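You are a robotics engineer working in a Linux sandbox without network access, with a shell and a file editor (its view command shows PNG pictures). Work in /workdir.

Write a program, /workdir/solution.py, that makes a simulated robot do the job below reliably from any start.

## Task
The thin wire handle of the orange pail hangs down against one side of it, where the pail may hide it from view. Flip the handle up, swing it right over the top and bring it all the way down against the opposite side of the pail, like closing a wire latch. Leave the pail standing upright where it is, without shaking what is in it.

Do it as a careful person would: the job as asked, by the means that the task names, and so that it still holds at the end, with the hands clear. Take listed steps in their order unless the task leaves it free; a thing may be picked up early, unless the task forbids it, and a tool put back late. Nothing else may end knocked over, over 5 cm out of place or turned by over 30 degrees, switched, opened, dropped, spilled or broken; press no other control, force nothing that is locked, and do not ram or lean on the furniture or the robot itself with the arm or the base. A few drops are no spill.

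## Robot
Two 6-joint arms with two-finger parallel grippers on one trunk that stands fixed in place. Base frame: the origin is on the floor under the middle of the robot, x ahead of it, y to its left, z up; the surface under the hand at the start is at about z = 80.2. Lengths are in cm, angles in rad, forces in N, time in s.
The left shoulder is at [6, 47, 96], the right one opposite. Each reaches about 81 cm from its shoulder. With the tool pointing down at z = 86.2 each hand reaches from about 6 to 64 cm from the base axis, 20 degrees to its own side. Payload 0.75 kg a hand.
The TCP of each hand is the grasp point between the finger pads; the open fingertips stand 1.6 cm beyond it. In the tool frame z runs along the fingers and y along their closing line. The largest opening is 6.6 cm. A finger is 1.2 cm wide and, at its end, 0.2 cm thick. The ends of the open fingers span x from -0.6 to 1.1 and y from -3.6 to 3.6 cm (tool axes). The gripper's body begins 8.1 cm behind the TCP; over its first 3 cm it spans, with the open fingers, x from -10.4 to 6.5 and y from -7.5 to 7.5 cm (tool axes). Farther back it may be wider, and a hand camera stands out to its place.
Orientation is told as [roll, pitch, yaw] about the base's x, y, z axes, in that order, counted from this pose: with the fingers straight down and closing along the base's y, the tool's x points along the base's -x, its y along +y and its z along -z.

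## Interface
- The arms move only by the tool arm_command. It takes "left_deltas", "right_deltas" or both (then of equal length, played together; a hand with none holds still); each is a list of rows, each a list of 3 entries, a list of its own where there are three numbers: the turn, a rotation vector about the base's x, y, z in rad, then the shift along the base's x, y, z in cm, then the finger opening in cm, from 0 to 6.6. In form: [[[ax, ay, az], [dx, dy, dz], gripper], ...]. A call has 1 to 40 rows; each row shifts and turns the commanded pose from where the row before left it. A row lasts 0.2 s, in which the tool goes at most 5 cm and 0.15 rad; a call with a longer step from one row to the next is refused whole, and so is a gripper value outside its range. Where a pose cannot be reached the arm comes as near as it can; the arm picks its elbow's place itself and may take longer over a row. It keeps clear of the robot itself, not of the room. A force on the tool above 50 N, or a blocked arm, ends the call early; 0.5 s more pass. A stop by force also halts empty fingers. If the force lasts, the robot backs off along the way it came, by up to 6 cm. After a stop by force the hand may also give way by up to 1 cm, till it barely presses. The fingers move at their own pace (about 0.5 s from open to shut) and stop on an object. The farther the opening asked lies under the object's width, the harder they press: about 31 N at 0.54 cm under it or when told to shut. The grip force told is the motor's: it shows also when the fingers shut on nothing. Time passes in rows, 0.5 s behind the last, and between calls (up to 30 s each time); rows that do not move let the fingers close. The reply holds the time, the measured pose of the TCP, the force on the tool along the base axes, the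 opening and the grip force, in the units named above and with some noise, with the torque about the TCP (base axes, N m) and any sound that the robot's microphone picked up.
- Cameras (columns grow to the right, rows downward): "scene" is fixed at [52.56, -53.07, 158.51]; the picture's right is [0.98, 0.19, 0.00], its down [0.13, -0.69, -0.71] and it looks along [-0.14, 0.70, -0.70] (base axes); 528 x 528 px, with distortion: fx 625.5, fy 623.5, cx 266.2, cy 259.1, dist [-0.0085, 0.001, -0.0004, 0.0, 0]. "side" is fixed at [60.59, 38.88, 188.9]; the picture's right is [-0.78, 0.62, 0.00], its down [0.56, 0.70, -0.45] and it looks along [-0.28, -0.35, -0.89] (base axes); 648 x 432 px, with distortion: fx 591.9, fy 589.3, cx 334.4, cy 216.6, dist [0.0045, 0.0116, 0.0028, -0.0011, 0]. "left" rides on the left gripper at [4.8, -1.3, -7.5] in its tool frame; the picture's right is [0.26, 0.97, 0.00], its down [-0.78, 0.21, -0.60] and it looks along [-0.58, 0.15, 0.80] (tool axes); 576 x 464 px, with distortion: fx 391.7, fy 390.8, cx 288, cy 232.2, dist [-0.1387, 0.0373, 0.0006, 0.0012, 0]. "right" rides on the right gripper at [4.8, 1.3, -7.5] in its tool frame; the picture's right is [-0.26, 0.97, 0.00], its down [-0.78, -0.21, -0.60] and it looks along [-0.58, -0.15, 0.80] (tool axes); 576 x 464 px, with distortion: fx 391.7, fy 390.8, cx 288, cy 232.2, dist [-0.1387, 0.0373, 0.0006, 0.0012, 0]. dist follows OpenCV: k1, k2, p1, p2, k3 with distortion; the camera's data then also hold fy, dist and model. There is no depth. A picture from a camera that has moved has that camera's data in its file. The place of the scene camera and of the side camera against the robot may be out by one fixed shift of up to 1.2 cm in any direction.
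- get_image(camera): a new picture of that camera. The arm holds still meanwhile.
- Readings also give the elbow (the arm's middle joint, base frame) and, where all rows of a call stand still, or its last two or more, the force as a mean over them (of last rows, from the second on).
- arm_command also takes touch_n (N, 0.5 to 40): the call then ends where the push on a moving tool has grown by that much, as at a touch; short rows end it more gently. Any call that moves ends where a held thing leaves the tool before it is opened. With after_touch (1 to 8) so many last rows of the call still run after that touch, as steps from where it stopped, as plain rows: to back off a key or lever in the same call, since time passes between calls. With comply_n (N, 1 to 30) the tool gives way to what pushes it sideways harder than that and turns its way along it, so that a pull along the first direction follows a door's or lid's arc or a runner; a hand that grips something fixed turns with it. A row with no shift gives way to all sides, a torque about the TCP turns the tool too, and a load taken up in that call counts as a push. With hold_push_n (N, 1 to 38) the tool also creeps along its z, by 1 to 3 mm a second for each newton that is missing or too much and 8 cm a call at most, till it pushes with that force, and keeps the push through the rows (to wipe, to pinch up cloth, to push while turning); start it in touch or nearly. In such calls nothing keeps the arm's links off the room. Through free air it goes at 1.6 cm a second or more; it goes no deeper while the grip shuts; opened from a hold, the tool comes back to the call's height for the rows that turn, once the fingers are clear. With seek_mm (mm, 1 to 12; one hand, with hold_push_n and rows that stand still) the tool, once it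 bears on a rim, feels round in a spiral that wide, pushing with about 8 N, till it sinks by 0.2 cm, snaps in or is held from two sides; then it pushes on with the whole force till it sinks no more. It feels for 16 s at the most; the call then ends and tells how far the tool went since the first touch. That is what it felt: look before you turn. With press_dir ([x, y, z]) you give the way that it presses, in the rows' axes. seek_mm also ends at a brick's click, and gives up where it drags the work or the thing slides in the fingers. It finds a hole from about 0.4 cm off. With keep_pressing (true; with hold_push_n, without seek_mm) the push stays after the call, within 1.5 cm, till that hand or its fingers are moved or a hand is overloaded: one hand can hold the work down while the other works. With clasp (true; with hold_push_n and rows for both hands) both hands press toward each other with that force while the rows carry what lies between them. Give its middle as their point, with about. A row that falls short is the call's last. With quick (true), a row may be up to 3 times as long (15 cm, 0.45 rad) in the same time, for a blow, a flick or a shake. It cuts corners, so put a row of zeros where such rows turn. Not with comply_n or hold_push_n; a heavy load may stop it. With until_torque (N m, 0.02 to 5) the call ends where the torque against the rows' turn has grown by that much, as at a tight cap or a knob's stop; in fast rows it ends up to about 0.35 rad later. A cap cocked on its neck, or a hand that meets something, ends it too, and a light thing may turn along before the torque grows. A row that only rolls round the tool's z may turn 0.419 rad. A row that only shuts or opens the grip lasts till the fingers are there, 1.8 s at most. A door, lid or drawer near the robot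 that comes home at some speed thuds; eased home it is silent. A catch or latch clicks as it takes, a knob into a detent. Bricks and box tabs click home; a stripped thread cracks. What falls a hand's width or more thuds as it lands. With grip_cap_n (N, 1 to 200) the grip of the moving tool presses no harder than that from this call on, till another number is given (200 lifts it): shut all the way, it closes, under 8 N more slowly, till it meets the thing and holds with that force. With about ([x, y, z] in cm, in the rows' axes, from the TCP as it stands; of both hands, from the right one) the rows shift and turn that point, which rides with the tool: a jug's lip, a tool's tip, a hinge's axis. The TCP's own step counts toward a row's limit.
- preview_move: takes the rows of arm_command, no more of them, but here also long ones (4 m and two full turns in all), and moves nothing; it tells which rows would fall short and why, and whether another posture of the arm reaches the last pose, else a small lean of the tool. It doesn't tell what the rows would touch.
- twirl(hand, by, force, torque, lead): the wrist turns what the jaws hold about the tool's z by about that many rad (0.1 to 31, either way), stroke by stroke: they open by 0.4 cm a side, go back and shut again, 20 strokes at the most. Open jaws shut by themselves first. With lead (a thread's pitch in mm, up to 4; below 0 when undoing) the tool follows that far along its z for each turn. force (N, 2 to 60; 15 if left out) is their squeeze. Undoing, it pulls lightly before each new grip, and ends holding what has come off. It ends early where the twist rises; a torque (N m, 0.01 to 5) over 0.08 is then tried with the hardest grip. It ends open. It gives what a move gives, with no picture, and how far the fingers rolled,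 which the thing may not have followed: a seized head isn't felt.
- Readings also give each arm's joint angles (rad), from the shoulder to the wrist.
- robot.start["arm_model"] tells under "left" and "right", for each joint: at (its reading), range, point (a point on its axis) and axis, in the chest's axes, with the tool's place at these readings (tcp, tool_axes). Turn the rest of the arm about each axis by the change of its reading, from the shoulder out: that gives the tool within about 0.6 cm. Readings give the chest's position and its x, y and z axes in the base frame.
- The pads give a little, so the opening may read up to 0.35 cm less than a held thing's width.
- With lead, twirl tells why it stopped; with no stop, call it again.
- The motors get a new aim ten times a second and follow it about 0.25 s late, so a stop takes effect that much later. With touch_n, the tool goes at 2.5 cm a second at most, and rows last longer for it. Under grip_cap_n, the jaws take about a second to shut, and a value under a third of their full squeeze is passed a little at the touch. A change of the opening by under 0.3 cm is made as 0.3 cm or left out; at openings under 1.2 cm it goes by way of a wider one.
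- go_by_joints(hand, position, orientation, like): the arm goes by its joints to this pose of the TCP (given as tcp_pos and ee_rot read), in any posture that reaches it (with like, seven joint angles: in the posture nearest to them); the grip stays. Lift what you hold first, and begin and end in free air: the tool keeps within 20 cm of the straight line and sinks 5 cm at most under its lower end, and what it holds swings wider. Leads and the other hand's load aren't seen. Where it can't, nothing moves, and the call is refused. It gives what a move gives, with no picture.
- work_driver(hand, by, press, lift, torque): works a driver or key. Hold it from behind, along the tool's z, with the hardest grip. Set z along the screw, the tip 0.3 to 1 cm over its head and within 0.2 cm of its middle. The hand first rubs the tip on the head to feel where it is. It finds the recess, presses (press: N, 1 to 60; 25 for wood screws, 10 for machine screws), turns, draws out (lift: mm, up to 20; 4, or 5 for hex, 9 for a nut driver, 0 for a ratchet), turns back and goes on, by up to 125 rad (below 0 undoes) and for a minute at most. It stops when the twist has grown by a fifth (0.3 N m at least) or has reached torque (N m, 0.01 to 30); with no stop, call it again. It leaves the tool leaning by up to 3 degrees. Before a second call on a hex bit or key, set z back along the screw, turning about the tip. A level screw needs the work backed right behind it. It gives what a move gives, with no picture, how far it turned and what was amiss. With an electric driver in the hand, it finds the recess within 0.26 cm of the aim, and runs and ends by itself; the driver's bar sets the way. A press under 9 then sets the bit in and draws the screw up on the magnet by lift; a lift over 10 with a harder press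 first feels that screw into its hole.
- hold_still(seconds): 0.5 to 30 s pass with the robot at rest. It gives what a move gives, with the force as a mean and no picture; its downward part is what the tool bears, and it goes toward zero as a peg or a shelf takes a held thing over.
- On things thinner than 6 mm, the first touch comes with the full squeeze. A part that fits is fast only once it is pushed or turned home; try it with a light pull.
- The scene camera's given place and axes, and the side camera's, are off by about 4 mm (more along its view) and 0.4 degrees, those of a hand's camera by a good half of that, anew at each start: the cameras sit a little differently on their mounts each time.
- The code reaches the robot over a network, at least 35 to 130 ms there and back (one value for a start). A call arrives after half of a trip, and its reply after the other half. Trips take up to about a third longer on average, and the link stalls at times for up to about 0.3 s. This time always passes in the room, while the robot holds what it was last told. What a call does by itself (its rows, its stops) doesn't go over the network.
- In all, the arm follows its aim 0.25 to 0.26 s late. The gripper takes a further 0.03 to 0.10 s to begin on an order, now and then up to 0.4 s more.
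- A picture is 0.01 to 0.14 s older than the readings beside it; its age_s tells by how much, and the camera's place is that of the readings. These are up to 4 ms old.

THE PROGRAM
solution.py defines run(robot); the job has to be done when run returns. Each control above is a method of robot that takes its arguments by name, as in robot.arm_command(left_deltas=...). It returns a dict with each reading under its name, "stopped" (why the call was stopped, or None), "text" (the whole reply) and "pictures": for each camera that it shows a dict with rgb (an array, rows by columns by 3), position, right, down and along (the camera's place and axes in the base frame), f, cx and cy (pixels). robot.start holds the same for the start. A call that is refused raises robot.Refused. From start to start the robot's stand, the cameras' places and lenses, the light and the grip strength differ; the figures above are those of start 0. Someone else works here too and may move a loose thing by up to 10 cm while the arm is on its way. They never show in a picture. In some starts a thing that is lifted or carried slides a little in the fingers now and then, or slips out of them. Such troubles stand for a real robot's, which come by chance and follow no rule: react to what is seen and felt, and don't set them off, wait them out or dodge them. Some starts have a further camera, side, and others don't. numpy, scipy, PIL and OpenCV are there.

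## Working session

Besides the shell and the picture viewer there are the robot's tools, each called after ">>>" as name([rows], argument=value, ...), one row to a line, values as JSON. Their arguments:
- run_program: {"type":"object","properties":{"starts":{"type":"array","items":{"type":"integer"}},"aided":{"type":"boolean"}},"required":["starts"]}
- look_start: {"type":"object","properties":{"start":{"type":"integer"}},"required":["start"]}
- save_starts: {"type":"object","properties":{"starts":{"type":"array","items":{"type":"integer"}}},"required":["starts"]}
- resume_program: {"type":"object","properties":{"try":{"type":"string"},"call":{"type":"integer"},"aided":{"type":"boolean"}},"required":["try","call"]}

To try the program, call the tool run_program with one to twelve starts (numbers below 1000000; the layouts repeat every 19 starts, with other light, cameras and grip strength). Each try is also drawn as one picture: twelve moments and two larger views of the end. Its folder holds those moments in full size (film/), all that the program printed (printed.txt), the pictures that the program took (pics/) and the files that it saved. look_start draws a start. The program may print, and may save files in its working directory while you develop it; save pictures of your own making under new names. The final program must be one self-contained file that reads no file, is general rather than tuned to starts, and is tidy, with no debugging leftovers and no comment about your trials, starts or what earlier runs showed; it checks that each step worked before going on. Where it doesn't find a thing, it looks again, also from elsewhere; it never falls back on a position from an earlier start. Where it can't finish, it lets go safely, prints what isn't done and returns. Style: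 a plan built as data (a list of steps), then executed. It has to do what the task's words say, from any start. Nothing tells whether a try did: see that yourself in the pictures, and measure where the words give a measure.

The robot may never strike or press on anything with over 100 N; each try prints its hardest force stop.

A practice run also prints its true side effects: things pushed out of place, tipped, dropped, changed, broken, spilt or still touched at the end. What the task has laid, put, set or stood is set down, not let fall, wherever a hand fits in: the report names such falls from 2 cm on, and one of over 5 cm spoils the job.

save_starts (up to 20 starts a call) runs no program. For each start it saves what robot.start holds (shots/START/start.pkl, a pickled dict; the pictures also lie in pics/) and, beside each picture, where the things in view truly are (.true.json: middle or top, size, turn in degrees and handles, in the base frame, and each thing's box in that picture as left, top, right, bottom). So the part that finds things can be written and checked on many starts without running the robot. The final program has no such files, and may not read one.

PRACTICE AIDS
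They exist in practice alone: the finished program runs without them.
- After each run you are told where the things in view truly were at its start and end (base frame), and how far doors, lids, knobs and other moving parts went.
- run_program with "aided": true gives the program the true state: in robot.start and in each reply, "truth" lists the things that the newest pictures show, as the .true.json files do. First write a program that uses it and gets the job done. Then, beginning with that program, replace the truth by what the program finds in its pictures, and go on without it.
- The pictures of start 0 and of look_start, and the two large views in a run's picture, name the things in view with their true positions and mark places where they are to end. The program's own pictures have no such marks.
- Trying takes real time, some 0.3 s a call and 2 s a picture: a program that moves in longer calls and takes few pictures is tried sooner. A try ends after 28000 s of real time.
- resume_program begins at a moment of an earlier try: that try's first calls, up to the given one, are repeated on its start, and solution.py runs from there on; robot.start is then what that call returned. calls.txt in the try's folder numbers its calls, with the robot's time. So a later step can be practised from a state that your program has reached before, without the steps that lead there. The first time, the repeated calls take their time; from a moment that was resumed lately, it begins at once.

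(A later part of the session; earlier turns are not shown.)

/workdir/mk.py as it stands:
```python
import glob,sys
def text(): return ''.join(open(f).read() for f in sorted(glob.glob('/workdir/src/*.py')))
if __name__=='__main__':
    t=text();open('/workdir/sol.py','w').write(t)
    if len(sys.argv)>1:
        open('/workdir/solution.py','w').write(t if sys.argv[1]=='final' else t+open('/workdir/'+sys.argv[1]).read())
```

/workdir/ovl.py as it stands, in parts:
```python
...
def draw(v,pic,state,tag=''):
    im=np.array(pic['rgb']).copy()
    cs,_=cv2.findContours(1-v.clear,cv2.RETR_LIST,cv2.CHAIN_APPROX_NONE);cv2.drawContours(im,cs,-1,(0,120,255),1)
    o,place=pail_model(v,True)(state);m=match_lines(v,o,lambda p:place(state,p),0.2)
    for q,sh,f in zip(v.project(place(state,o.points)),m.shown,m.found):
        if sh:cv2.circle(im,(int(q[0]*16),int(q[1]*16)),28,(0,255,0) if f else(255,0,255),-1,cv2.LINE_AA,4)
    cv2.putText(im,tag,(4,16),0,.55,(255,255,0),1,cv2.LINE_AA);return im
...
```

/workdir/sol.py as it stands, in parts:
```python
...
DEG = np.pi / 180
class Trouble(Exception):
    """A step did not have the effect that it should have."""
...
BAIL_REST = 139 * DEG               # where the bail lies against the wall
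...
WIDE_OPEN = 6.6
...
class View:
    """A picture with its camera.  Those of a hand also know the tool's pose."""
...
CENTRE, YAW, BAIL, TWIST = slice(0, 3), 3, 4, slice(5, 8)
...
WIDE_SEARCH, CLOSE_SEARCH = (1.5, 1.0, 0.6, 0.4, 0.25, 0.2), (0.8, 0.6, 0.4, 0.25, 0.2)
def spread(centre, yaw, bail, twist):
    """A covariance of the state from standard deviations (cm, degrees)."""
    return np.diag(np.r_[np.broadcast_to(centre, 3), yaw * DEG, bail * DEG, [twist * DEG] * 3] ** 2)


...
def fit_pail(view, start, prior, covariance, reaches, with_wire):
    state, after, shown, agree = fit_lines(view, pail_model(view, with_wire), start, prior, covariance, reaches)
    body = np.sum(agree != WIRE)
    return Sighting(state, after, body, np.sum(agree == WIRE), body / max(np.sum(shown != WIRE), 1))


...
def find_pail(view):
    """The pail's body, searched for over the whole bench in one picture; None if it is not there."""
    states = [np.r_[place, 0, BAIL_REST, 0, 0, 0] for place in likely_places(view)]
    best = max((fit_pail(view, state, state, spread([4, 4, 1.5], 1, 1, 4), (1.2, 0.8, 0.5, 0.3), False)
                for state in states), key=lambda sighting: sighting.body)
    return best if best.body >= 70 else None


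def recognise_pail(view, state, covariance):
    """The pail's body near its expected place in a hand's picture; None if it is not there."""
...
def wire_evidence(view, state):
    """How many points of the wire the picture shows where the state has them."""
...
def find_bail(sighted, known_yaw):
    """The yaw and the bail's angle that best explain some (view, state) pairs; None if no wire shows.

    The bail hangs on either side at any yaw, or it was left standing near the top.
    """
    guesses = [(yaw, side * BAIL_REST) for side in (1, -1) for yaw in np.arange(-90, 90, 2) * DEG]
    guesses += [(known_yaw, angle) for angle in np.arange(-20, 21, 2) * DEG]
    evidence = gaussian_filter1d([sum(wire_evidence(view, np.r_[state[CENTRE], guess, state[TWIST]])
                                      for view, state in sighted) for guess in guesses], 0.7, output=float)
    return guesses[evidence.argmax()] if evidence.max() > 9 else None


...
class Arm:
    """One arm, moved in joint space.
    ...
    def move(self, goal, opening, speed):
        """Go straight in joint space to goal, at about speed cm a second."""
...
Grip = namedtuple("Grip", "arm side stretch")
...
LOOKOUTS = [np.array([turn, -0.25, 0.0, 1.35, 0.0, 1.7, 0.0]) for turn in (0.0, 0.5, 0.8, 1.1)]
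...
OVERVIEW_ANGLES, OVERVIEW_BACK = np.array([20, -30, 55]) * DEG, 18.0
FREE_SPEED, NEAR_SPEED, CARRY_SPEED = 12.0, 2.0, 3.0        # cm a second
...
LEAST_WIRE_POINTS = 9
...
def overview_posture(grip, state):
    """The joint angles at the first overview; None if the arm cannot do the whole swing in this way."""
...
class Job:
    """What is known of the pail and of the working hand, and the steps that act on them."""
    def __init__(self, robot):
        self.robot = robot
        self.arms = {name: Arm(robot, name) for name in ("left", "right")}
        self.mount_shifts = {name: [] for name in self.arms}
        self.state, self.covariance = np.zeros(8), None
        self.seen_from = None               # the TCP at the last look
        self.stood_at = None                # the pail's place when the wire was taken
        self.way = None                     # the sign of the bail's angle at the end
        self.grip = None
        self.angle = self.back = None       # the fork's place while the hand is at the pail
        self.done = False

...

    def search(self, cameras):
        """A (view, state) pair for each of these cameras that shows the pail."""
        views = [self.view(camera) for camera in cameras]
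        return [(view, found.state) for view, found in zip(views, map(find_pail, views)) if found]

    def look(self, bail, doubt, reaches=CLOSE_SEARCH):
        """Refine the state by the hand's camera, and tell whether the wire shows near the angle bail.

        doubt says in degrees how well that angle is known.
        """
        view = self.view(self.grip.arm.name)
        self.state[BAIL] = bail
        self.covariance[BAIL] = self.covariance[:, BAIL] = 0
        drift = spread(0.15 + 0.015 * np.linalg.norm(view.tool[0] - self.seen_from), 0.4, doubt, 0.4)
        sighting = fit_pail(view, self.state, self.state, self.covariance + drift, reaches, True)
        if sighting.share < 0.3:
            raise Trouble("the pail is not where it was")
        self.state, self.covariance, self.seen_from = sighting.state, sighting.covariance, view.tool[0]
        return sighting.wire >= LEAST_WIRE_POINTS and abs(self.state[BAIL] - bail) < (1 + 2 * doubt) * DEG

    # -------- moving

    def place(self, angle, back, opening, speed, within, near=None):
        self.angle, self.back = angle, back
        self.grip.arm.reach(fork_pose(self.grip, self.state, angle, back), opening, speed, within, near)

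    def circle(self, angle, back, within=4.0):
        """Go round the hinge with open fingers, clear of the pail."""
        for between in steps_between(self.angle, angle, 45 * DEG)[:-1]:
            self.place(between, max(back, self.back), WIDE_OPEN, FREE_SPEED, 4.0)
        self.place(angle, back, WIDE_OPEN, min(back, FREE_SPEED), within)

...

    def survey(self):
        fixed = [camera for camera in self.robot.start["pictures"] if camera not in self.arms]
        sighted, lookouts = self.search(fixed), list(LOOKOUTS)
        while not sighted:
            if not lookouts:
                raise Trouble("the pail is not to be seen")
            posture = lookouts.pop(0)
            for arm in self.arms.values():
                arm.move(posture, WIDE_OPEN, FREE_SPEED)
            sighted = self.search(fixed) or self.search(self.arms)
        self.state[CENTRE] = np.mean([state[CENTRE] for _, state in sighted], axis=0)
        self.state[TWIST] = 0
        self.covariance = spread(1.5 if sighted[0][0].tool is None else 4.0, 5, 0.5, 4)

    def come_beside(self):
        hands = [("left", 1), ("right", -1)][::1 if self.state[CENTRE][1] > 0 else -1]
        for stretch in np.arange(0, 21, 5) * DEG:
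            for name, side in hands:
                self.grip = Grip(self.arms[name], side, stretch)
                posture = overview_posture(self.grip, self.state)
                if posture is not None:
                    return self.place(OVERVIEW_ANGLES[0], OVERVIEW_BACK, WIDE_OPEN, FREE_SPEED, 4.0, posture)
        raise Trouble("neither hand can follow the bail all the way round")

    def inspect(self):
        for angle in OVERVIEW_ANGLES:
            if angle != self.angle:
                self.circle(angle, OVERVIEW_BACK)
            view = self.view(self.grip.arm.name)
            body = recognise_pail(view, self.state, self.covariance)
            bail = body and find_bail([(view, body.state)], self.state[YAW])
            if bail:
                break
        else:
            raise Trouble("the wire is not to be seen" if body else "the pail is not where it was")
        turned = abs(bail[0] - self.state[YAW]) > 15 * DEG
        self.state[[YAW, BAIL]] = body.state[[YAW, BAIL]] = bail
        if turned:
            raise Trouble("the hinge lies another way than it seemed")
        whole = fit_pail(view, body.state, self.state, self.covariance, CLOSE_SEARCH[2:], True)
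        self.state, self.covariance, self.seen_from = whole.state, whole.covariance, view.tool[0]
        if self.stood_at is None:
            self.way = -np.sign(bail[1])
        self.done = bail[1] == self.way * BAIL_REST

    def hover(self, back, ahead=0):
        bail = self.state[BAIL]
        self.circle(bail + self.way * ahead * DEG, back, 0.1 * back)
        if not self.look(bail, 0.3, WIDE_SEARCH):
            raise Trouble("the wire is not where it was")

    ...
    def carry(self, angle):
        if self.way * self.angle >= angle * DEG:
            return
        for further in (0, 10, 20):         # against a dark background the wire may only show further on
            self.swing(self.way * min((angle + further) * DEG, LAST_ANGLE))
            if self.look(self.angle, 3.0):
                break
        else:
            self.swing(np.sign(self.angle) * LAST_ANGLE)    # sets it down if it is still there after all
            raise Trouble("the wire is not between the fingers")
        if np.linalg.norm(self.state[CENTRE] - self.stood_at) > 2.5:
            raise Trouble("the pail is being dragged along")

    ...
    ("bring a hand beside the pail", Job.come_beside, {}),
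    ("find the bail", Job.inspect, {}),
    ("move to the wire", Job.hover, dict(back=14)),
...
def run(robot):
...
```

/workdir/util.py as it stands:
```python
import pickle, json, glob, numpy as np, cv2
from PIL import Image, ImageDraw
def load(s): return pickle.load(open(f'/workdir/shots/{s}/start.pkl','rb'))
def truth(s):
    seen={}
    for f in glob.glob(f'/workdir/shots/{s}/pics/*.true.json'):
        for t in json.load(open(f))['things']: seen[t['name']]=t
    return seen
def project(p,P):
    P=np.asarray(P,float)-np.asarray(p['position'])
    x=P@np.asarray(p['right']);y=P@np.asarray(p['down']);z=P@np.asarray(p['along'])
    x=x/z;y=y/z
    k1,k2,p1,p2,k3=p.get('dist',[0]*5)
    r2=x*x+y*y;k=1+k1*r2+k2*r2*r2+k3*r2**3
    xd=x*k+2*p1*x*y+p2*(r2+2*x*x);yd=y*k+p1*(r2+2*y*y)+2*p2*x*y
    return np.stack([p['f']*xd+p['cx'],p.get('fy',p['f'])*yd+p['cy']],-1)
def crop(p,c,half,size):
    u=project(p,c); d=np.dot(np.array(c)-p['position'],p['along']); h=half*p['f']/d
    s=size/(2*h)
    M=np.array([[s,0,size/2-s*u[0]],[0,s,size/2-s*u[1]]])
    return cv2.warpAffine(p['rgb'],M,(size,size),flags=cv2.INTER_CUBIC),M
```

>>> run_program(starts=[5013,5011,777019,5004,5015,5008,777015,5018,777007,5003,5000,5010], aided=true)

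```text
start 5013: the program ran to its end; ended at 18 s after 12 calls; force stops 0; side effects: none; picture: runs/010_start5013/film.png
truly, at the start (base frame, cm): wire bail middle [63.7, -16.3, 90.1], turned to -139.0 degrees (shut 139.0, open 0.0); vice jaw middle [34.7, 69.0, 86.8], slid to 0.0 (shut 0.0, open 8.0); vice screw bar middle [27.3, 69.8, 84.4], turned to 0.0 degrees (shut 0.0, open 200.0); paint pail middle [58.4, -15.8, 89.3], turned -96.0 degrees
truly, at the end (base frame, cm): wire bail middle [63.7, -16.3, 90.1], turned to -139.0 degrees (shut 139.0, open 0.0); paint pail middle [58.4, -15.8, 89.3], turned -96.0 degrees; vice jaw middle [34.7, 69.0, 86.8], slid to 0.0 (shut 0.0, open 8.0); wire brush middle [61.7, -66.3, 81.8], turned -24.0 degrees; vice screw bar middle [27.3, 69.8, 84.4], turned to 0.0 degrees (shut 0.0, open 200.0); oily rag middle [82.0, -56.1, 80.4], its own corners [[76.8, -50.4, 79.8], [72.9, -59.9, 79.8], [85.3, -62.2, 79.8], [89.3, -51.8, 80.0]], 93% lying open
truly, parts that move: wire bail turns from 139 (shut) to 0 (open) degrees: -139 at the start, -139 to -139 on the way, -139 at the end; vice jaw slides from 0 (shut) to 80 (open) mm: 0 at the start, 0 to 0 on the way, 0 at the end; vice screw bar turns from 0 (shut) to 200 (open) degrees: 0 at the start, 0 to 0 on the way, 0 at the end
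== find the pail {}
   state [ 59.11 -15.15  96.21] [0. 0. 0. 0. 0.] None
== bring a hand beside the pail {}
   state [ 59.11 -15.15  96.21] [0. 0. 0. 0. 0.] ('right', np.float64(5.0))
      reach [0.55]
      reach [1.87]
The bail lies against the opposite side of the pail.
............................................................................................................................................................................................................................................................................................................................................................................................................................................................................................................................................................................................................................................................................................................................................................................................................................................................................................................................................................................................................................................................................................................................................................................................................................................................................................................................................................................................................................................................................................................................................................

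start 5011: the program ran to its end; ended at 18 s after 12 calls; force stops 0; side effects: none; picture: runs/010_start5011/film.png
truly, at the start (base frame, cm): wire bail middle [63.1, -14.7, 89.5], turned to -139.0 degrees (shut 139.0, open 0.0); vice jaw middle [32.9, 70.2, 86.1], slid to 0.0 (shut 0.0, open 8.0); paint pail middle [57.8, -14.3, 88.6], turned -95.0 degrees; vice screw bar middle [25.5, 70.8, 83.7], turned to 0.0 degrees (shut 0.0, open 200.0)
truly, at the end (base frame, cm): wire bail middle [63.1, -14.7, 89.5], turned to -139.0 degrees (shut 139.0, open 0.0); paint pail middle [57.8, -14.3, 88.6], turned -95.0 degrees; wire brush middle [61.8, -64.8, 81.1], turned -23.0 degrees; brass drift middle [56.2, -11.0, 80.2], turned 21.0 degrees; vice jaw middle [32.9, 70.2, 86.1], slid to 0.0 (shut 0.0, open 8.0); oily rag middle [82.0, -54.2, 79.7], its own corners [[76.7, -48.7, 79.2], [73.0, -58.2, 79.2], [85.3, -60.4, 79.2], [89.2, -49.9, 79.4]], 93% lying open; vice screw bar middle [25.5, 70.8, 83.7], turned to 0.0 degrees (shut 0.0, open 200.0)
truly, parts that move: wire bail turns from 139 (shut) to 0 (open) degrees: -139 at the start, -139 to -139 on the way, -139 at the end; vice jaw slides from 0 (shut) to 80 (open) mm: 0 at the start, 0 to 0 on the way, 0 at the end; vice screw bar turns from 0 (shut) to 200 (open) degrees: 0 at the start, 0 to 0 on the way, 0 at the end
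== find the pail {}
   state [ 57.34 -14.46  95.75] [0. 0. 0. 0. 0.] None
== bring a hand beside the pail {}
   state [ 57.34 -14.46  95.75] [0. 0. 0. 0. 0.] ('right', np.float64(0.0))
      reach [1.88]
The bail lies against the opposite side of the pail.
............................................................................................................................................................................................................................................................................................................................................................................................................................................................................................................................................................................................................................................................................................................................................................................................................................................................................................................................................................................................................................................................................................................................................................................................................................................................................................................................................................................................................................................................................................................................................................

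start 777019: the program ran to its end; ended at 18 s after 12 calls; force stops 0; side effects: none; picture: runs/010_start777019/film.png
truly, at the start (base frame, cm): wire bail middle [63.1, -14.7, 89.5], turned to -139.0 degrees (shut 139.0, open 0.0); vice jaw middle [32.9, 70.2, 86.1], slid to 0.0 (shut 0.0, open 8.0); vice screw bar middle [25.5, 70.8, 83.7], turned to 0.0 degrees (shut 0.0, open 200.0); paint pail middle [57.8, -14.3, 88.6], turned -95.0 degrees
truly, at the end (base frame, cm): wire bail middle [63.1, -14.7, 89.5], turned to -139.0 degrees (shut 139.0, open 0.0); paint pail middle [57.8, -14.3, 88.6], turned -95.0 degrees; brass drift middle [56.2, -11.0, 80.2], turned 21.0 degrees; wire brush middle [61.8, -64.8, 81.1], turned -23.0 degrees; vice jaw middle [32.9, 70.2, 86.1], slid to 0.0 (shut 0.0, open 8.0); vice screw bar middle [25.5, 70.8, 83.7], turned to 0.0 degrees (shut 0.0, open 200.0); oily rag middle [82.0, -54.2, 79.7], its own corners [[76.7, -48.7, 79.2], [73.0, -58.2, 79.2], [85.3, -60.4, 79.2], [89.2, -49.9, 79.4]], 93% lying open
truly, parts that move: wire bail turns from 139 (shut) to 0 (open) degrees: -139 at the start, -139 to -139 on the way, -139 at the end; vice jaw slides from 0 (shut) to 80 (open) mm: 0 at the start, 0 to 0 on the way, 0 at the end; vice screw bar turns from 0 (shut) to 200 (open) degrees: 0 at the start, 0 to 0 on the way, 0 at the end
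== find the pail {}
   state [ 57.27 -13.25  95.67] [0. 0. 0. 0. 0.] None
== bring a hand beside the pail {}
   state [ 57.27 -13.25  95.67] [0. 0. 0. 0. 0.] ('right', np.float64(0.0))
      reach [0.47]
      reach [1.82]
The bail lies against the opposite side of the pail.
............................................................................................................................................................................................................................................................................................................................................................................................................................................................................................................................................................................................................................................................................................................................................................................................................................................................................................................................................................................................................................................................................................................................................................................................................................................................................................................................................................................................................................................................................................................................................................

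start 5004: the program ran to its end; ended at 18 s after 11 calls; force stops 0; side effects: none; picture: runs/010_start5004/film.png
truly, at the start (base frame, cm): wire bail middle [60.7, -7.6, 89.8], turned to -139.0 degrees (shut 139.0, open 0.0); vice jaw middle [26.3, 75.7, 86.4], slid to 0.0 (shut 0.0, open 8.0); old toothbrush middle [57.6, 52.5, 80.3], turned -7.0 degrees
truly, at the end (base frame, cm): wire bail middle [60.7, -7.6, 89.8], turned to -139.0 degrees (shut 139.0, open 0.0); paint pail middle [55.4, -7.4, 89.0], turned -92.0 degrees; wire brush middle [61.8, -57.7, 81.5], turned -20.0 degrees; brass drift middle [53.6, -4.3, 80.5], turned 24.0 degrees; vice jaw middle [26.3, 75.7, 86.4], slid to 0.0 (shut 0.0, open 8.0); old toothbrush middle [57.6, 52.5, 80.3], turned -7.0 degrees
truly, parts that move: wire bail turns from 139 (shut) to 0 (open) degrees: -139 at the start, -139 to -139 on the way, -139 at the end; vice jaw slides from 0 (shut) to 80 (open) mm: 0 at the start, 0 to 0 on the way, 0 at the end; vice screw bar turns from 0 (shut) to 200 (open) degrees: 0 at the start, 0 to 0 on the way, 0 at the end
== find the pail {}
   state [55.39 -7.8  97.5 ] [0. 0. 0. 0. 0.] None
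== bring a hand beside the pail {}
      reach [0.61]
   state [55.39 -7.8  97.5 ] [0. 0. 0. 0. 0.] ('right', np.float64(0.0))
      reach [2.73]
The bail lies against the opposite side of the pail.
............................................................................................................................................................................................................................................................................................................................................................................................................................................................................................................................................................................................................................................................................................................................................................................................................................................................................................................................................................................................................................................................................................................................................................................................................................................................................................................................................................................................................................................................................................................................................................

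start 5015: the program ran to its end; ended at 19 s after 12 calls; force stops 0; side effects: none; picture: runs/010_start5015/film.png
truly, at the start (base frame, cm): wire bail middle [62.7, -16.3, 90.5], turned to -139.0 degrees (shut 139.0, open 0.0); vice jaw middle [34.9, 69.4, 87.1], slid to 0.0 (shut 0.0, open 8.0); vice screw bar middle [27.5, 70.3, 84.7], turned to 0.0 degrees (shut 0.0, open 200.0); paint pail middle [57.4, -15.7, 89.6], turned -97.0 degrees
truly, at the end (base frame, cm): wire bail middle [62.7, -16.3, 90.5], turned to -139.0 degrees (shut 139.0, open 0.0); paint pail middle [57.4, -15.7, 89.6], turned -97.0 degrees; vice jaw middle [34.9, 69.4, 87.1], slid to 0.0 (shut 0.0, open 8.0); wire brush middle [59.9, -66.3, 82.1], turned -25.0 degrees; vice screw bar middle [27.5, 70.3, 84.7], turned to 0.0 degrees (shut 0.0, open 200.0); brass drift middle [55.9, -12.4, 81.2], turned 20.0 degrees; oily rag middle [80.4, -56.4, 80.7], its own corners [[75.3, -50.6, 80.2], [71.3, -60.1, 80.2], [83.6, -62.6, 80.2], [87.7, -52.2, 80.4]], 93% lying open
truly, parts that move: wire bail turns from 139 (shut) to 0 (open) degrees: -139 at the start, -139 to -139 on the way, -139 at the end; vice jaw slides from 0 (shut) to 80 (open) mm: 0 at the start, 0 to 0 on the way, 0 at the end; vice screw bar turns from 0 (shut) to 200 (open) degrees: 0 at the start, 0 to 0 on the way, 0 at the end
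== find the pail {}
   state [ 57.45 -16.03  96.61] [0. 0. 0. 0. 0.] None
== bring a hand beside the pail {}
   state [ 57.45 -16.03  96.61] [0. 0. 0. 0. 0.] ('right', np.float64(5.0))
      reach [0.52]
      reach [1.64]
The bail lies against the opposite side of the pail.
............................................................................................................................................................................................................................................................................................................................................................................................................................................................................................................................................................................................................................................................................................................................................................................................................................................................................................................................................................................................................................................................................................................................................................................................................................................................................................................................................................................................................................................................................................................................................................

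start 5008: the program ran to its end; ended at 19 s after 12 calls; force stops 0; side effects: none; picture: runs/010_start5008/film.png
truly, at the start (base frame, cm): wire bail middle [63.4, -17.5, 91.2], turned to -139.0 degrees (shut 139.0, open 0.0); vice jaw middle [35.5, 68.2, 87.9], slid to 0.0 (shut 0.0, open 8.0); vice screw bar middle [28.1, 69.0, 85.5], turned to 0.0 degrees (shut 0.0, open 200.0)
truly, at the end (base frame, cm): wire bail middle [63.4, -17.5, 91.2], turned to -139.0 degrees (shut 139.0, open 0.0); paint pail middle [58.1, -16.9, 90.4], turned -96.0 degrees; vice jaw middle [35.5, 68.2, 87.9], slid to 0.0 (shut 0.0, open 8.0); vice screw bar middle [28.1, 69.0, 85.5], turned to 0.0 degrees (shut 0.0, open 200.0); wire brush middle [60.7, -67.5, 82.9], turned -24.0 degrees; brass drift middle [56.6, -13.6, 82.0], turned 20.0 degrees; oily rag middle [81.1, -57.5, 81.5], its own corners [[76.1, -51.8, 80.9], [72.0, -61.2, 80.9], [84.4, -63.7, 80.9], [88.5, -53.3, 81.1]], 93% lying open
truly, parts that move: wire bail turns from 139 (shut) to 0 (open) degrees: -139 at the start, -139 to -139 on the way, -139 at the end; vice jaw slides from 0 (shut) to 80 (open) mm: 0 at the start, 0 to 0 on the way, 0 at the end; vice screw bar turns from 0 (shut) to 200 (open) degrees: 0 at the start, 0 to 0 on the way, 0 at the end
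== find the pail {}
   state [ 58.58 -16.24  97.82] [0. 0. 0. 0. 0.] None
== bring a hand beside the pail {}
   state [ 58.58 -16.24  97.82] [0. 0. 0. 0. 0.] ('right', np.float64(10.0))
      reach [2.12]
The bail lies against the opposite side of the pail.
............................................................................................................................................................................................................................................................................................................................................................................................................................................................................................................................................................................................................................................................................................................................................................................................................................................................................................................................................................................................................................................................................................................................................................................................................................................................................................................................................................................................................................................................................................................................................................

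start 777015: the program ran to its end; ended at 18 s after 12 calls; force stops 0; side effects: none; picture: runs/010_start777015/film.png
truly, at the start (base frame, cm): wire bail middle [59.6, 8.4, 90.2], turned to -139.0 degrees (shut 139.0, open 0.0); paint pail middle [54.3, 8.1, 89.3], turned -86.0 degrees
truly, at the end (base frame, cm): wire bail middle [59.6, 8.4, 90.2], turned to -139.0 degrees (shut 139.0, open 0.0); paint pail middle [54.3, 8.1, 89.3], turned -86.0 degrees; brass drift middle [52.2, 11.0, 80.9], turned 30.0 degrees
truly, parts that move: wire bail turns from 139 (shut) to 0 (open) degrees: -139 at the start, -139 to -139 on the way, -139 at the end
== find the pail {}
   state [54.    8.14 96.62] [0. 0. 0. 0. 0.] None
== bring a hand beside the pail {}
      reach [0.49]
   state [54.    8.14 96.62] [0. 0. 0. 0. 0.] ('left', np.float64(0.0))
      reach [1.45]
The bail lies against the opposite side of the pail.
....................................................................................................................................................................................................................................................................................................................................................................................................................................................................................................................................................................................................................................................................................................................................................................................................................................................................................................................................................................................................................................................................................................................................................................................................................................................................................................................................................................................................................................................................................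........................................................................

start 5018: the program ran to its end; ended at 18 s after 12 calls; force stops 0; side effects: none; picture: runs/010_start5018/film.png
truly, at the start (base frame, cm): wire bail middle [60.1, 9.8, 91.0], turned to -139.0 degrees (shut 139.0, open 0.0)
truly, at the end (base frame, cm): wire bail middle [60.1, 9.8, 91.0], turned to -139.0 degrees (shut 139.0, open 0.0); paint pail middle [54.7, 9.4, 90.2], turned -86.0 degrees; brass drift middle [52.6, 12.3, 81.8], turned 31.0 degrees; old toothbrush middle [50.0, 69.2, 81.5], turned 0.0 degrees
truly, parts that move: wire bail turns from 139 (shut) to 0 (open) degrees: -139 at the start, -139 to -139 on the way, -139 at the end
== find the pail {}
   state [55.46  8.68 97.07] [0. 0. 0. 0. 0.] None
== bring a hand beside the pail {}
      reach [0.58]
   state [55.46  8.68 97.07] [0. 0. 0. 0. 0.] ('left', np.float64(0.0))
      reach [1.98]
The bail lies against the opposite side of the pail.
...........................................................................................................................................................................................................................................................................................................................................................................................................................................................................................................................................................................................................................................................................................................................................................................................................................................................................................................................................................................................................................................................................................................................................................................................................................................................................................................................................................................................................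.................................................................................................................................................

start 777007: the program ran to its end; ended at 18 s after 12 calls; force stops 0; side effects: none; picture: runs/010_start777007/film.png
truly, at the start (base frame, cm): wire bail middle [60.1, 9.8, 91.0], turned to -139.0 degrees (shut 139.0, open 0.0); paint pail middle [54.7, 9.4, 90.2], turned -86.0 degrees
truly, at the end (base frame, cm): wire bail middle [60.1, 9.8, 91.0], turned to -139.0 degrees (shut 139.0, open 0.0); paint pail middle [54.7, 9.4, 90.2], turned -86.0 degrees; brass drift middle [52.6, 12.3, 81.8], turned 31.0 degrees; old toothbrush middle [50.0, 69.2, 81.5], turned 0.0 degrees
truly, parts that move: wire bail turns from 139 (shut) to 0 (open) degrees: -139 at the start, -139 to -139 on the way, -139 at the end
== find the pail {}
   state [53.63  9.31 97.41] [0. 0. 0. 0. 0.] None
== bring a hand beside the pail {}
   state [53.63  9.31 97.41] [0. 0. 0. 0. 0.] ('left', np.float64(0.0))
      reach [1.5]
The bail lies against the opposite side of the pail.
.......................................................................................................................................................................................................................................................................................................................................................................................................................................................................................................................................................................................................................................................................................................................................................................................................................................................................................................................................................................................................................................................................................................................................................................................................................................................................................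.....................................................................................................................................................................................................................................................................

start 5003: the program ran to its end; ended at 19 s after 12 calls; force stops 0; side effects: none; picture: runs/010_start5003/film.png
truly, at the start (base frame, cm): wire bail middle [63.5, 11.0, 90.0], turned to -139.0 degrees (shut 139.0, open 0.0)
truly, at the end (base frame, cm): wire bail middle [63.5, 11.0, 90.0], turned to -139.0 degrees (shut 139.0, open 0.0); paint pail middle [58.2, 11.3, 89.2], turned -94.0 degrees; brass drift middle [56.5, 14.5, 80.8], turned 22.0 degrees; old toothbrush middle [62.0, 71.2, 80.5], turned -9.0 degrees
truly, parts that move: wire bail turns from 139 (shut) to 0 (open) degrees: -139 at the start, -139 to -139 on the way, -139 at the end
== find the pail {}
   state [57.72 11.77 96.16] [0. 0. 0. 0. 0.] None
== bring a hand beside the pail {}
   state [57.72 11.77 96.16] [0. 0. 0. 0. 0.] ('left', np.float64(5.0))
      reach [2.01]
The bail lies against the opposite side of the pail.
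............................................................................................................................................................................................................................................................................................................................................................................................................................................................................................................................................................................................................................................................................................................................................................................................................................................................................................................................................................................................................................................................................................................................................................................................................................................................................................................................................................................................................................................................................................................................................................

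start 5000: the program ran to its end; ended at 18 s after 12 calls; force stops 0; side effects: none; picture: runs/010_start5000/film.png
truly, at the start (base frame, cm): wire bail middle [58.4, 7.2, 89.5], turned to -139.0 degrees (shut 139.0, open 0.0); paint pail middle [53.0, 7.2, 88.6], turned -90.0 degrees
truly, at the end (base frame, cm): wire bail middle [58.4, 7.2, 89.5], turned to -139.0 degrees (shut 139.0, open 0.0); paint pail middle [53.0, 7.2, 88.6], turned -90.0 degrees; brass drift middle [51.2, 10.3, 80.2], turned 26.0 degrees; old toothbrush middle [53.2, 67.2, 80.0], turned -5.0 degrees
truly, parts that move: wire bail turns from 139 (shut) to 0 (open) degrees: -139 at the start, -139 to -139 on the way, -139 at the end
== find the pail {}
   state [52.61  6.44 96.07] [0. 0. 0. 0. 0.] None
== bring a hand beside the pail {}
      reach [0.54]
   state [52.61  6.44 96.07] [0. 0. 0. 0. 0.] ('left', np.float64(0.0))
      reach [0.65]
      reach [1.19]
The bail lies against the opposite side of the pail.
......................................................................................................................................................................................................................................................................................................................................................................................................................................................................................................................................................................................................................................................................................................................................................................................................................................................................................................................................................................................................................................................................................................................................................................................................................................................................................................................................................................................................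......................................................................................................................................................

start 5010: the program ran to its end; ended at 18 s after 12 calls; force stops 0; side effects: none; picture: runs/010_start5010/film.png
truly, at the start (base frame, cm): wire bail middle [54.5, -1.1, 91.1], turned to -139.0 degrees (shut 139.0, open 0.0); old toothbrush middle [49.1, 58.9, 81.5], turned -5.0 degrees
truly, at the end (base frame, cm): wire bail middle [54.5, -1.1, 91.1], turned to -139.0 degrees (shut 139.0, open 0.0); paint pail middle [49.1, -1.1, 90.2], turned -90.0 degrees; wire brush middle [57.4, -51.1, 82.7], turned -18.0 degrees; brass drift middle [47.3, 2.0, 81.8], turned 26.0 degrees; old toothbrush middle [49.1, 58.9, 81.5], turned -5.0 degrees; oily rag middle [76.6, -38.8, 81.3], its own corners [[71.0, -33.7, 80.8], [68.0, -43.5, 80.8], [80.5, -44.6, 80.8], [83.5, -33.9, 81.0]], 93% lying open
truly, parts that move: wire bail turns from 139 (shut) to 0 (open) degrees: -139 at the start, -139 to -139 on the way, -139 at the end
== find the pail {}
   state [50.37 -0.52 97.3 ] [0. 0. 0. 0. 0.] None
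== bring a hand beside the pail {}
   state [50.37 -0.52 97.3 ] [0. 0. 0. 0. 0.] ('right', np.float64(0.0))
      reach [1.71]
The bail lies against the opposite side of the pail.
............................................................................................................................................................................................................................................................................................................................................................................................................................................................................................................................................................................................................................................................................................................................................................................................................................................................................................................................................................................................................................................................................................................................................................................................................................................................................................................................................................................................................................................................................................................................................................
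```

```bash
cd /workdir && cat > t14.py <<'E'
import sys,glob,pickle,numpy as np
from sol import *
import ovl
from multiprocessing import Pool
np.set_printoptions(precision=1,suppress=True,linewidth=200)
def one(run):
    st,log=pickle.load(open(run+'/log.pkl','rb'));out=run.split('start')[-1].rjust(7);ims=[]
    for e in log:
        if e[0]=='get_image':
            pic=e[2]['pictures'][e[1]['camera']];tr=[t for t in e[2]['truth'] if t['name']=='wire bail']
            if tr:b=tr[0];yaw=np.degrees(np.arctan2(b['axis'][0],-b['axis'][1]))
        if e[0]=='note' and e[1][0]=='ov':
            _,a,state,cov,tool,op,pos=e[1];v=View(pic,tool,op,tool[1].T@(pos-np.array(pic['position'])))
            f=recognise_pail(v,state,cov)
            if f is None:out+=f' | {a}: no body              ';ims.append(ovl.draw(v,pic,state,'none'));continue
            G=[(y,s*BAIL_REST) for s in(1,-1) for y in np.arange(-90,90,2)*DEG]+[(0,x) for x in np.arange(-20,21,2)*DEG]
            ev=gaussian_filter1d([wire_evidence(v,np.r_[f.state[:3],g,f.state[5:]]) for g in G],.7,output=float);G=np.array(G)/DEG
            near=(np.abs(G[:,0]-yaw)<14)&(G[:,1]>100);k=np.where(near,ev,0).argmax();j=np.where(near,0,ev).argmax()
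            out+=f' | {a}: b{f.body:3d} {f.share:.2f} {ev[k]:3.0f}@{G[k,0]-yaw:3.0f} vs {ev[j]:2.0f}@{G[j,0]:3.0f},{G[j,1]:4.0f}'
            s=f.state.copy();s[[3,4]]=G[k]*DEG;ims.append(ovl.draw(v,pic,s,f'{run.split("start")[-1]} {a}'))
    return out,ims
if __name__=='__main__':
    with Pool(2) as p:R=p.map(one,sorted(glob.glob(f'runs/{sys.argv[1]}*')))
    for o,_ in R:print(o)
    pickle.dump(R,open('viz/ov.pkl','wb'))
E
time python3 t14.py 010
```

```text
   5000 | 20: b186 0.70  14@  0 vs  6@ 18,-139 | 55: b171 0.72  26@  0 vs 11@ 14, 139 | 90: b101 0.78  39@  0 vs 10@-14, 139 | -30: b202 0.69  26@  0 vs  5@  0,   4
   5003 | 20: b208 0.71  30@ -1 vs  6@ 50, 139 | 55: b184 0.73  32@ -1 vs  7@  0,  20 | 90: b102 0.76  30@ -1 vs  4@-86, 139 | -30: b223 0.76  22@ -1 vs 11@ 36,-139
   5004 | 20: b218 0.86  10@ -2 vs  2@ 48,-139 | 55: b200 0.84  24@ -2 vs 10@-18, 139 | 90: no body               | -30: b226 0.78  29@ -2 vs  4@-18, 139
   5008 | 20: b218 0.76  22@ -2 vs  3@ 50,-139 | 55: b205 0.86  16@ -2 vs  6@ 14, 139 | 90: no body               | -30: b226 0.78  32@ -2 vs  6@-22, 139
   5010 | 20: b207 0.74  17@ -4 vs  3@ 46,-139 | 55: b195 0.82  21@ -2 vs 10@-14, 139 | 90: no body               | -30: b213 0.73  28@ -2 vs  5@-14, 139
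   5011 | 20: b173 0.77  16@  1 vs  4@-20, 139 | 55: b173 0.74  37@  1 vs 10@-20, 139 | 90: no body               | -30: b186 0.66  29@  1 vs  5@-38, 139
   5013 | 20: b188 0.64  32@ -2 vs 12@-20, 139 | 55: b185 0.80  10@ -2 vs  4@  0, -18 | 90: no body               | -30: b174 0.65  22@ -2 vs  6@-20, 139
   5015 | 20: b187 0.70  18@ -2 vs  3@ 42,-139 | 55: b191 0.76  32@  0 vs 11@-22, 139 | 90: no body               | -30: b198 0.68  30@  0 vs  5@-22, 139
   5018 | 20: b180 0.73  16@ -1 vs  3@-58,-139 | 55: b183 0.75  28@ -1 vs 12@-10, 139 | 90: b100 0.79  36@  1 vs 13@-12, 139 | -30: b211 0.73  31@ -1 vs  6@ 62, 139
 777007 | 20: b165 0.67  18@ -3 vs  3@-60,-139 | 55: b174 0.70  37@ -3 vs 13@-10, 139 | 90: b108 0.78  32@ -1 vs 11@-12, 139 | -30: b204 0.70  30@ -3 vs  4@ 60, 139
 777015 | 20: b201 0.70  34@ -2 vs 11@ 20, 139 | 55: b179 0.72  24@ -2 vs 13@-10, 139 | 90: b 91 0.72  37@ -2 vs 13@-12, 139 | -30: b200 0.73  29@ -2 vs  6@  0,  12
 777019 | 20: b164 0.74  14@  1 vs  4@-24, 139 | 55: b160 0.69  37@  1 vs 10@-20, 139 | 90: no body               | -30: b187 0.68  20@  1 vs  3@-20, 139
real	1m24.480s
user	2m45.864s
sys	0m0.255s
```

```bash
cd /workdir && python3 - <<'E'
p='src/g_job.py';s=open(p).read()
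old=s[s.index("    def search(self, cameras):"):s.index("    # -------- moving")]
new='''    def search(self, cameras):
        """The hinge's middle as these cameras show it; None if none of them does."""
        sightings = [find_pail(self.view(camera)) for camera in cameras]
        places = [sighting.state[CENTRE] for sighting in sightings if sighting]
        return np.mean(places, axis=0) if places else None

    def loosened(self, view, doubt):
        """The covariance after the hand's move to this view, with the bail's angle known to doubt degrees."""
        covariance = self.covariance.copy()
        covariance[BAIL] = covariance[:, BAIL] = 0
        return covariance + spread(0.15 + 0.015 * np.linalg.norm(view.tool[0] - self.seen_from), 0.4, doubt, 0.4)

    def adopt(self, view, sighting):
        self.state, self.covariance, self.seen_from = sighting.state.copy(), sighting.covariance, view.tool[0]

    def look(self, bail, doubt, reaches=CLOSE_SEARCH, least_share=0.3):
        """Refine the state by the hand's camera, and tell whether the wire shows near the angle bail."""
        view = self.view(self.grip.arm.name)
        self.state[BAIL] = bail
        sighting = fit_pail(view, self.state, self.state, self.loosened(view, doubt), reaches, True)
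        if sighting.share < least_share:
            raise Trouble("the pail is not where it was")
        self.adopt(view, sighting)
        return sighting.wire >= LEAST_WIRE_POINTS and abs(self.state[BAIL] - bail) < (1 + 2 * doubt) * DEG

'''
s=s.replace(old,new)
old=s[s.index("    def survey(self):"):s.index("    def come_beside")]
new='''    def survey(self):
        centre = self.search(self.fixed_cameras)
        doubt = 1.5 if centre is not None else 4.0
        for posture in LOOKOUTS:
            if centre is None:
                for arm in self.arms.values():
                    arm.move(posture, WIDE_OPEN, FREE_SPEED)
                centre = self.search(self.fixed_cameras + list(self.arms))
        if centre is None:
            raise Trouble("the pail is not to be seen")
        self.state[CENTRE], self.state[TWIST] = centre, 0
        self.covariance = spread(doubt, 5, 0.5, 4)

'''
s=s.replace(old,new)
old=s[s.index("    def inspect(self):"):s.index("    def hover(")]
new='''    def confirm(self):
        centre = self.search(self.fixed_cameras)
        if centre is not None and np.linalg.norm(centre - self.state[CENTRE]) > 1.5 * self.covariance[0, 0] ** 0.5:
            raise Trouble("the pail has been moved")

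    def inspect(self):
        overviews, self.seen_from = [], self.grip.arm.tool[0]
        for angle in OVERVIEW_ANGLES:
            if angle != self.angle:
                self.circle(angle, OVERVIEW_BACK)
            view = self.view(self.grip.arm.name)
            sighting = recognise_pail(view, self.state, self.loosened(view, 0.5))
            if sighting:
                self.adopt(view, sighting)
                overviews.append((view, sighting.state))
        if not overviews:
            raise Trouble("the pail is not where it was")
        found = find_bail(overviews, self.state[YAW])
        if found is None:
            raise Trouble("the wire is not to be seen")
        turn = found[0] - self.state[YAW]
        self.state[[YAW, BAIL]] = found
        if abs(turn) > 15 * DEG:
            raise Trouble("the hinge lies another way than the hand was set for")
        if self.stood_at is None:
            self.way = -np.sign(self.state[BAIL])
        self.done = self.state[BAIL] == self.way * BAIL_REST

'''
s=s.replace(old,new)
s=s.replace("if self.look(self.angle, 3.0):","if self.look(self.angle, 3.0, least_share=0.0):")
s=s.replace('''        self.mount_shifts = {name''','''        self.fixed_cameras = [camera for camera in robot.start["pictures"] if camera not in self.arms]
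        self.mount_shifts = {name''')
s=s.replace('''    ("find the bail", Job.inspect, {}),''','''    ("see that the pail is still there", Job.confirm, {}),
    ("find the bail", Job.inspect, {}),''')
open(p,'w').write(s)
p='src/d_pail.py';s=open(p).read()
s=s.replace("evidence.max() > 9 else","evidence.max() > 8 * len(sighted) else")
open(p,'w').write(s)
E
python3 mk.py dbg.py; cat > t15.py <<'E'
import numpy as np,sys
from util import load
from sol import *
from multiprocessing import Pool
class R:start=load(0)
arms={n:Arm(R,n) for n in('left','right')}
def cell(a):
    x,y,yaw=a;state=np.r_[x,y,96.5,yaw*DEG,0,0,0,0]
    for st in np.arange(0,36,5):
        for n,side in [("left",1),("right",-1)][::1 if y>0 else -1]:
            if overview_posture(Grip(arms[n],side,st*DEG),state) is not None:return f'{n[0]}{st:<2}'
    return ' - '
if __name__=='__main__':
    ys=np.arange(-30,31,6)
    with Pool(2) as p:
        for k in (0,.4,-.4):
            print('yaw = y *',k,'   y:',ys)
            for x in range(38,75,4):print(x,*p.map(cell,[(x,y,np.clip(k*y,-7,7)) for y in ys]))
E
time python3 t15.py
```

```text
yaw = y * 0    y: [-30 -24 -18 -12  -6   0   6  12  18  24  30]
38 r0  r0  r0  r0  r0  r0  l0  l0  l0  l0  l0 
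42 r0  r0  r0  r0  r0  r0  l0  l0  l0  l0  l0 
46 r0  r0  r0  r0  r0  r0  l0  l0  l0  l0  l0 
50 r0  r0  r0  r0  r0  r0  l0  l0  l0  l0  l0 
54 r0  r0  r0  r0  r0  r0  l0  l0  l0  l0  l0 
58 r5  r5  r5  r5  r10 r10 l10 l5  l5  l5  l5 
62 r15 r15 r15 r15 r20 r20 l20 l15 l15 l15 l15
66 r30 r25 r25 r25 r30 r35 l30 l25 l25 l25 l30
70  -   -   -   -   -   -   -   -   -   -   - 
74  -   -   -   -   -   -   -   -   -   -   - 
yaw = y * 0.4    y: [-30 -24 -18 -12  -6   0   6  12  18  24  30]
38 r0  r0  r0  r0  r0  r0  l0  l0  l0  l0  l0 
42 r0  r0  r0  r0  r0  r0  l0  l0  l0  l0  l0 
46 r0  r0  r0  r0  r0  r0  l0  l0  l0  l0  l0 
50 r0  r0  r0  r0  r0  r0  l0  l0  l0  l0  l0 
54 r0  r0  r0  r0  r0  r0  l0  l0  l0  l0  l0 
58 r0  r0  r0  r0  r5  r10 l5  l0  l0  l0  l0 
62 r10 r5  r5  r10 r15 r20 l15 l10 l5  l5  l10
66 r20 r15 r15 r20 r25 r35 l25 l20 l15 l15 l20
70 r30 r30 r25 r30  -   -   -  l30 l25 l30 l30
74  -   -   -   -   -   -   -   -   -   -   - 
yaw = y * -0.4    y: [-30 -24 -18 -12  -6   0   6  12  18  24  30]
38 r0  r0  r0  r0  r0  r0  l0  l0  l0  l0  l0 
42 r0  r0  r0  r0  r0  r0  l0  l0  l0  l0  l0 
46 r0  r0  r0  r0  r0  r0  l0  l0  l0  l0  l0 
50 r0  r0  r0  r0  r0  r0  l0  l0  l0  l0  l0 
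54 r0  r0  r0  r0  r0  r0  l0  l0  l0  l0  l0 
58 r15 r15 r15 r10 r10 r10 l10 l10 l15 l15 l15
62 r25 r25 r25 r20 r20 r20 l20 l20 l25 l25 l25
66  -   -   -  r35 r30 r35 l30 l35  -   -   - 
70  -   -   -   -   -   -   -   -   -   -   - 
74  -   -   -   -   -   -   -   -   -   -   - 
real	0m14.614s
user	0m26.134s
sys	0m0.181s
```

```bash
cd /workdir && cat path_eval.py design.py
```

```text
from design import *
st=np.zeros(8)
for extra in(0,15,-15):
  print('extra',extra)
  for th in [139,135,130,122,115,103,90,78,65,50,35]+([0,-45,-60,-75,-90,-103,-115,-122,-130,-135,-139] if extra==0 else []):
    report(f'{th:4d}',*fork_pose(Grip(None,-1,extra*DEG),st,th*DEG),stance_at(th*DEG).opening)
print('left');
for th in(139,90,-139):report(f'{th:4d}',*fork_pose(Grip(None,1,0),st,th*DEG),stance_at(th*DEG).opening)
from util import *
from sol import *
from kin import Kin,toolR
np.set_printoptions(precision=2,suppress=True,linewidth=170)
def wy(r): return BAIL_HALF_WIDTH*np.sqrt(1-(r/BAIL_REACH)**(2/BAIL_FULLNESS))
def fork(th,r,depth,roll,psi,pit,off=0,side=-1):
    a=side*Y;z=(-a*np.cos(psi*DEG)+X*np.sin(psi*DEG))*np.cos(pit*DEG)-Z*np.sin(pit*DEG)
    R=toolR(z,bail_radial(roll*DEG));W=r*bail_radial(th*DEG)+wy(r)*a
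    et=bail_radial((th+90)*DEG);sg=np.sign(R[:,1]@et)
    return W-R@np.array([TIP_MIDDLE_X,sg*off,TIP_Z-depth]),R
b,e,o=np.meshgrid(np.linspace(0,6,41),np.linspace(-1,1,11),[0,1],indexing='ij')
def fingers(p,R,g): return [p+finger_point(s,g,b.ravel(),e.ravel(),o.ravel())@R.T for s in(-1,1)]
prof=np.array([(wall_radius(z),z) for z in np.arange(-16.5,-0.9,.1)]+[(9.45,z) for z in np.arange(-.9,1.9,.1)]+[(9.55,z) for z in np.arange(1.9,2.6,.1)]+[(r,2.52) for r in np.arange(0,9.5,.1)])
def clear(P):
    rz=np.c_[np.hypot(P[:,0],P[:,1]),P[:,2]];d=np.linalg.norm(rz[:,None]-prof,axis=-1).min(1)
    inside=(rz[:,1]<2.52)&(rz[:,0]<np.where(rz[:,1]>-.9,9.45,wall_radius(rz[:,1])))
    lug=np.linalg.norm(np.maximum(np.abs(np.abs(P)-[0,9.5,0])-[1,.7,1.1],0),axis=1)
    return np.minimum(np.where(inside,-d,d),lug).min()
ph=np.linspace(.02,np.pi-.02,300);wr,wyy=BAIL_REACH*np.sin(ph)**BAIL_FULLNESS,BAIL_HALF_WIDTH*np.cos(ph)
def wire_rel(F):
    """overlap of a finger inside the wire's sweep, and the range of bail angles it blocks"""
    r=np.hypot(F[:,0],F[:,2]);an=np.degrees(np.arctan2(F[:,0],F[:,2]))
    d=np.hypot(r[:,None]-wr,F[:,1,None]-wyy).min(1);ins=(r<BAIL_REACH)&(np.abs(F[:,1])<wy(np.minimum(r,13.37)))
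    near=d<.2;pad=np.degrees(.17/r)
    return np.where(ins,d,-d).max(),((an-pad)[near].min(),(an+pad)[near].max()) if near.any() else (np.nan,np.nan)
box=np.array([[x,y,z] for x in np.linspace(-10.4,6.5,12) for y in np.linspace(-7.5,7.5,9) for z in(-8.1,-11)])
box=box[(np.abs(box[:,1])<3)|(np.abs(box[:,0])<4)]
def report(tag,p,R,g):
    Fs=sorted(fingers(p,R,g),key=lambda F:np.arctan2(F[0,0],F[0,2]));B=p+box@R.T
    s=f'{tag}'
    for F in Fs:
        ov,(a0,a1)=wire_rel(F);s+=f' | clear {clear(F):5.2f} hold {ov:5.2f} blocks {a0:6.1f}..{a1:6.1f}'
    print(s,f'| body {clear(B):4.1f} table {B[:,2].min()+16.5:4.1f}')
if __name__=='__main__':
    for psi in(0,15,30):
        for pit in(15,):
            for r in(6.5,8,9.5):
                report(f'psi {psi} pit {pit} r {r}',*fork(139,r,.6,118,psi,pit,.65),3)
    for psi in(-20,-10,0,15):
        for r in(6.5,8,9.5):
            report(f'end psi {psi} r {r}',*fork(-139,r,.7,-125,psi,15,-1.1),3)
    for s in range(19):
        d=load(s);t=truth(s)['wire bail'];pv=np.array(t['pivot']);side=1 if pv[1]>0 else -1;Rz=rotation(Z*np.arctan2(t['axis'][0],-t['axis'][1]))
        out=[]
        for psi in(0,10,20,30,40):
            p,R=fork(90,10,2,90,psi,15,0,side);out.append(np.linalg.norm(pv+Rz@(p-20*R[:,2])-[6,47*side,96]))
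        print(s,np.array(out).round(),end=' ')
```

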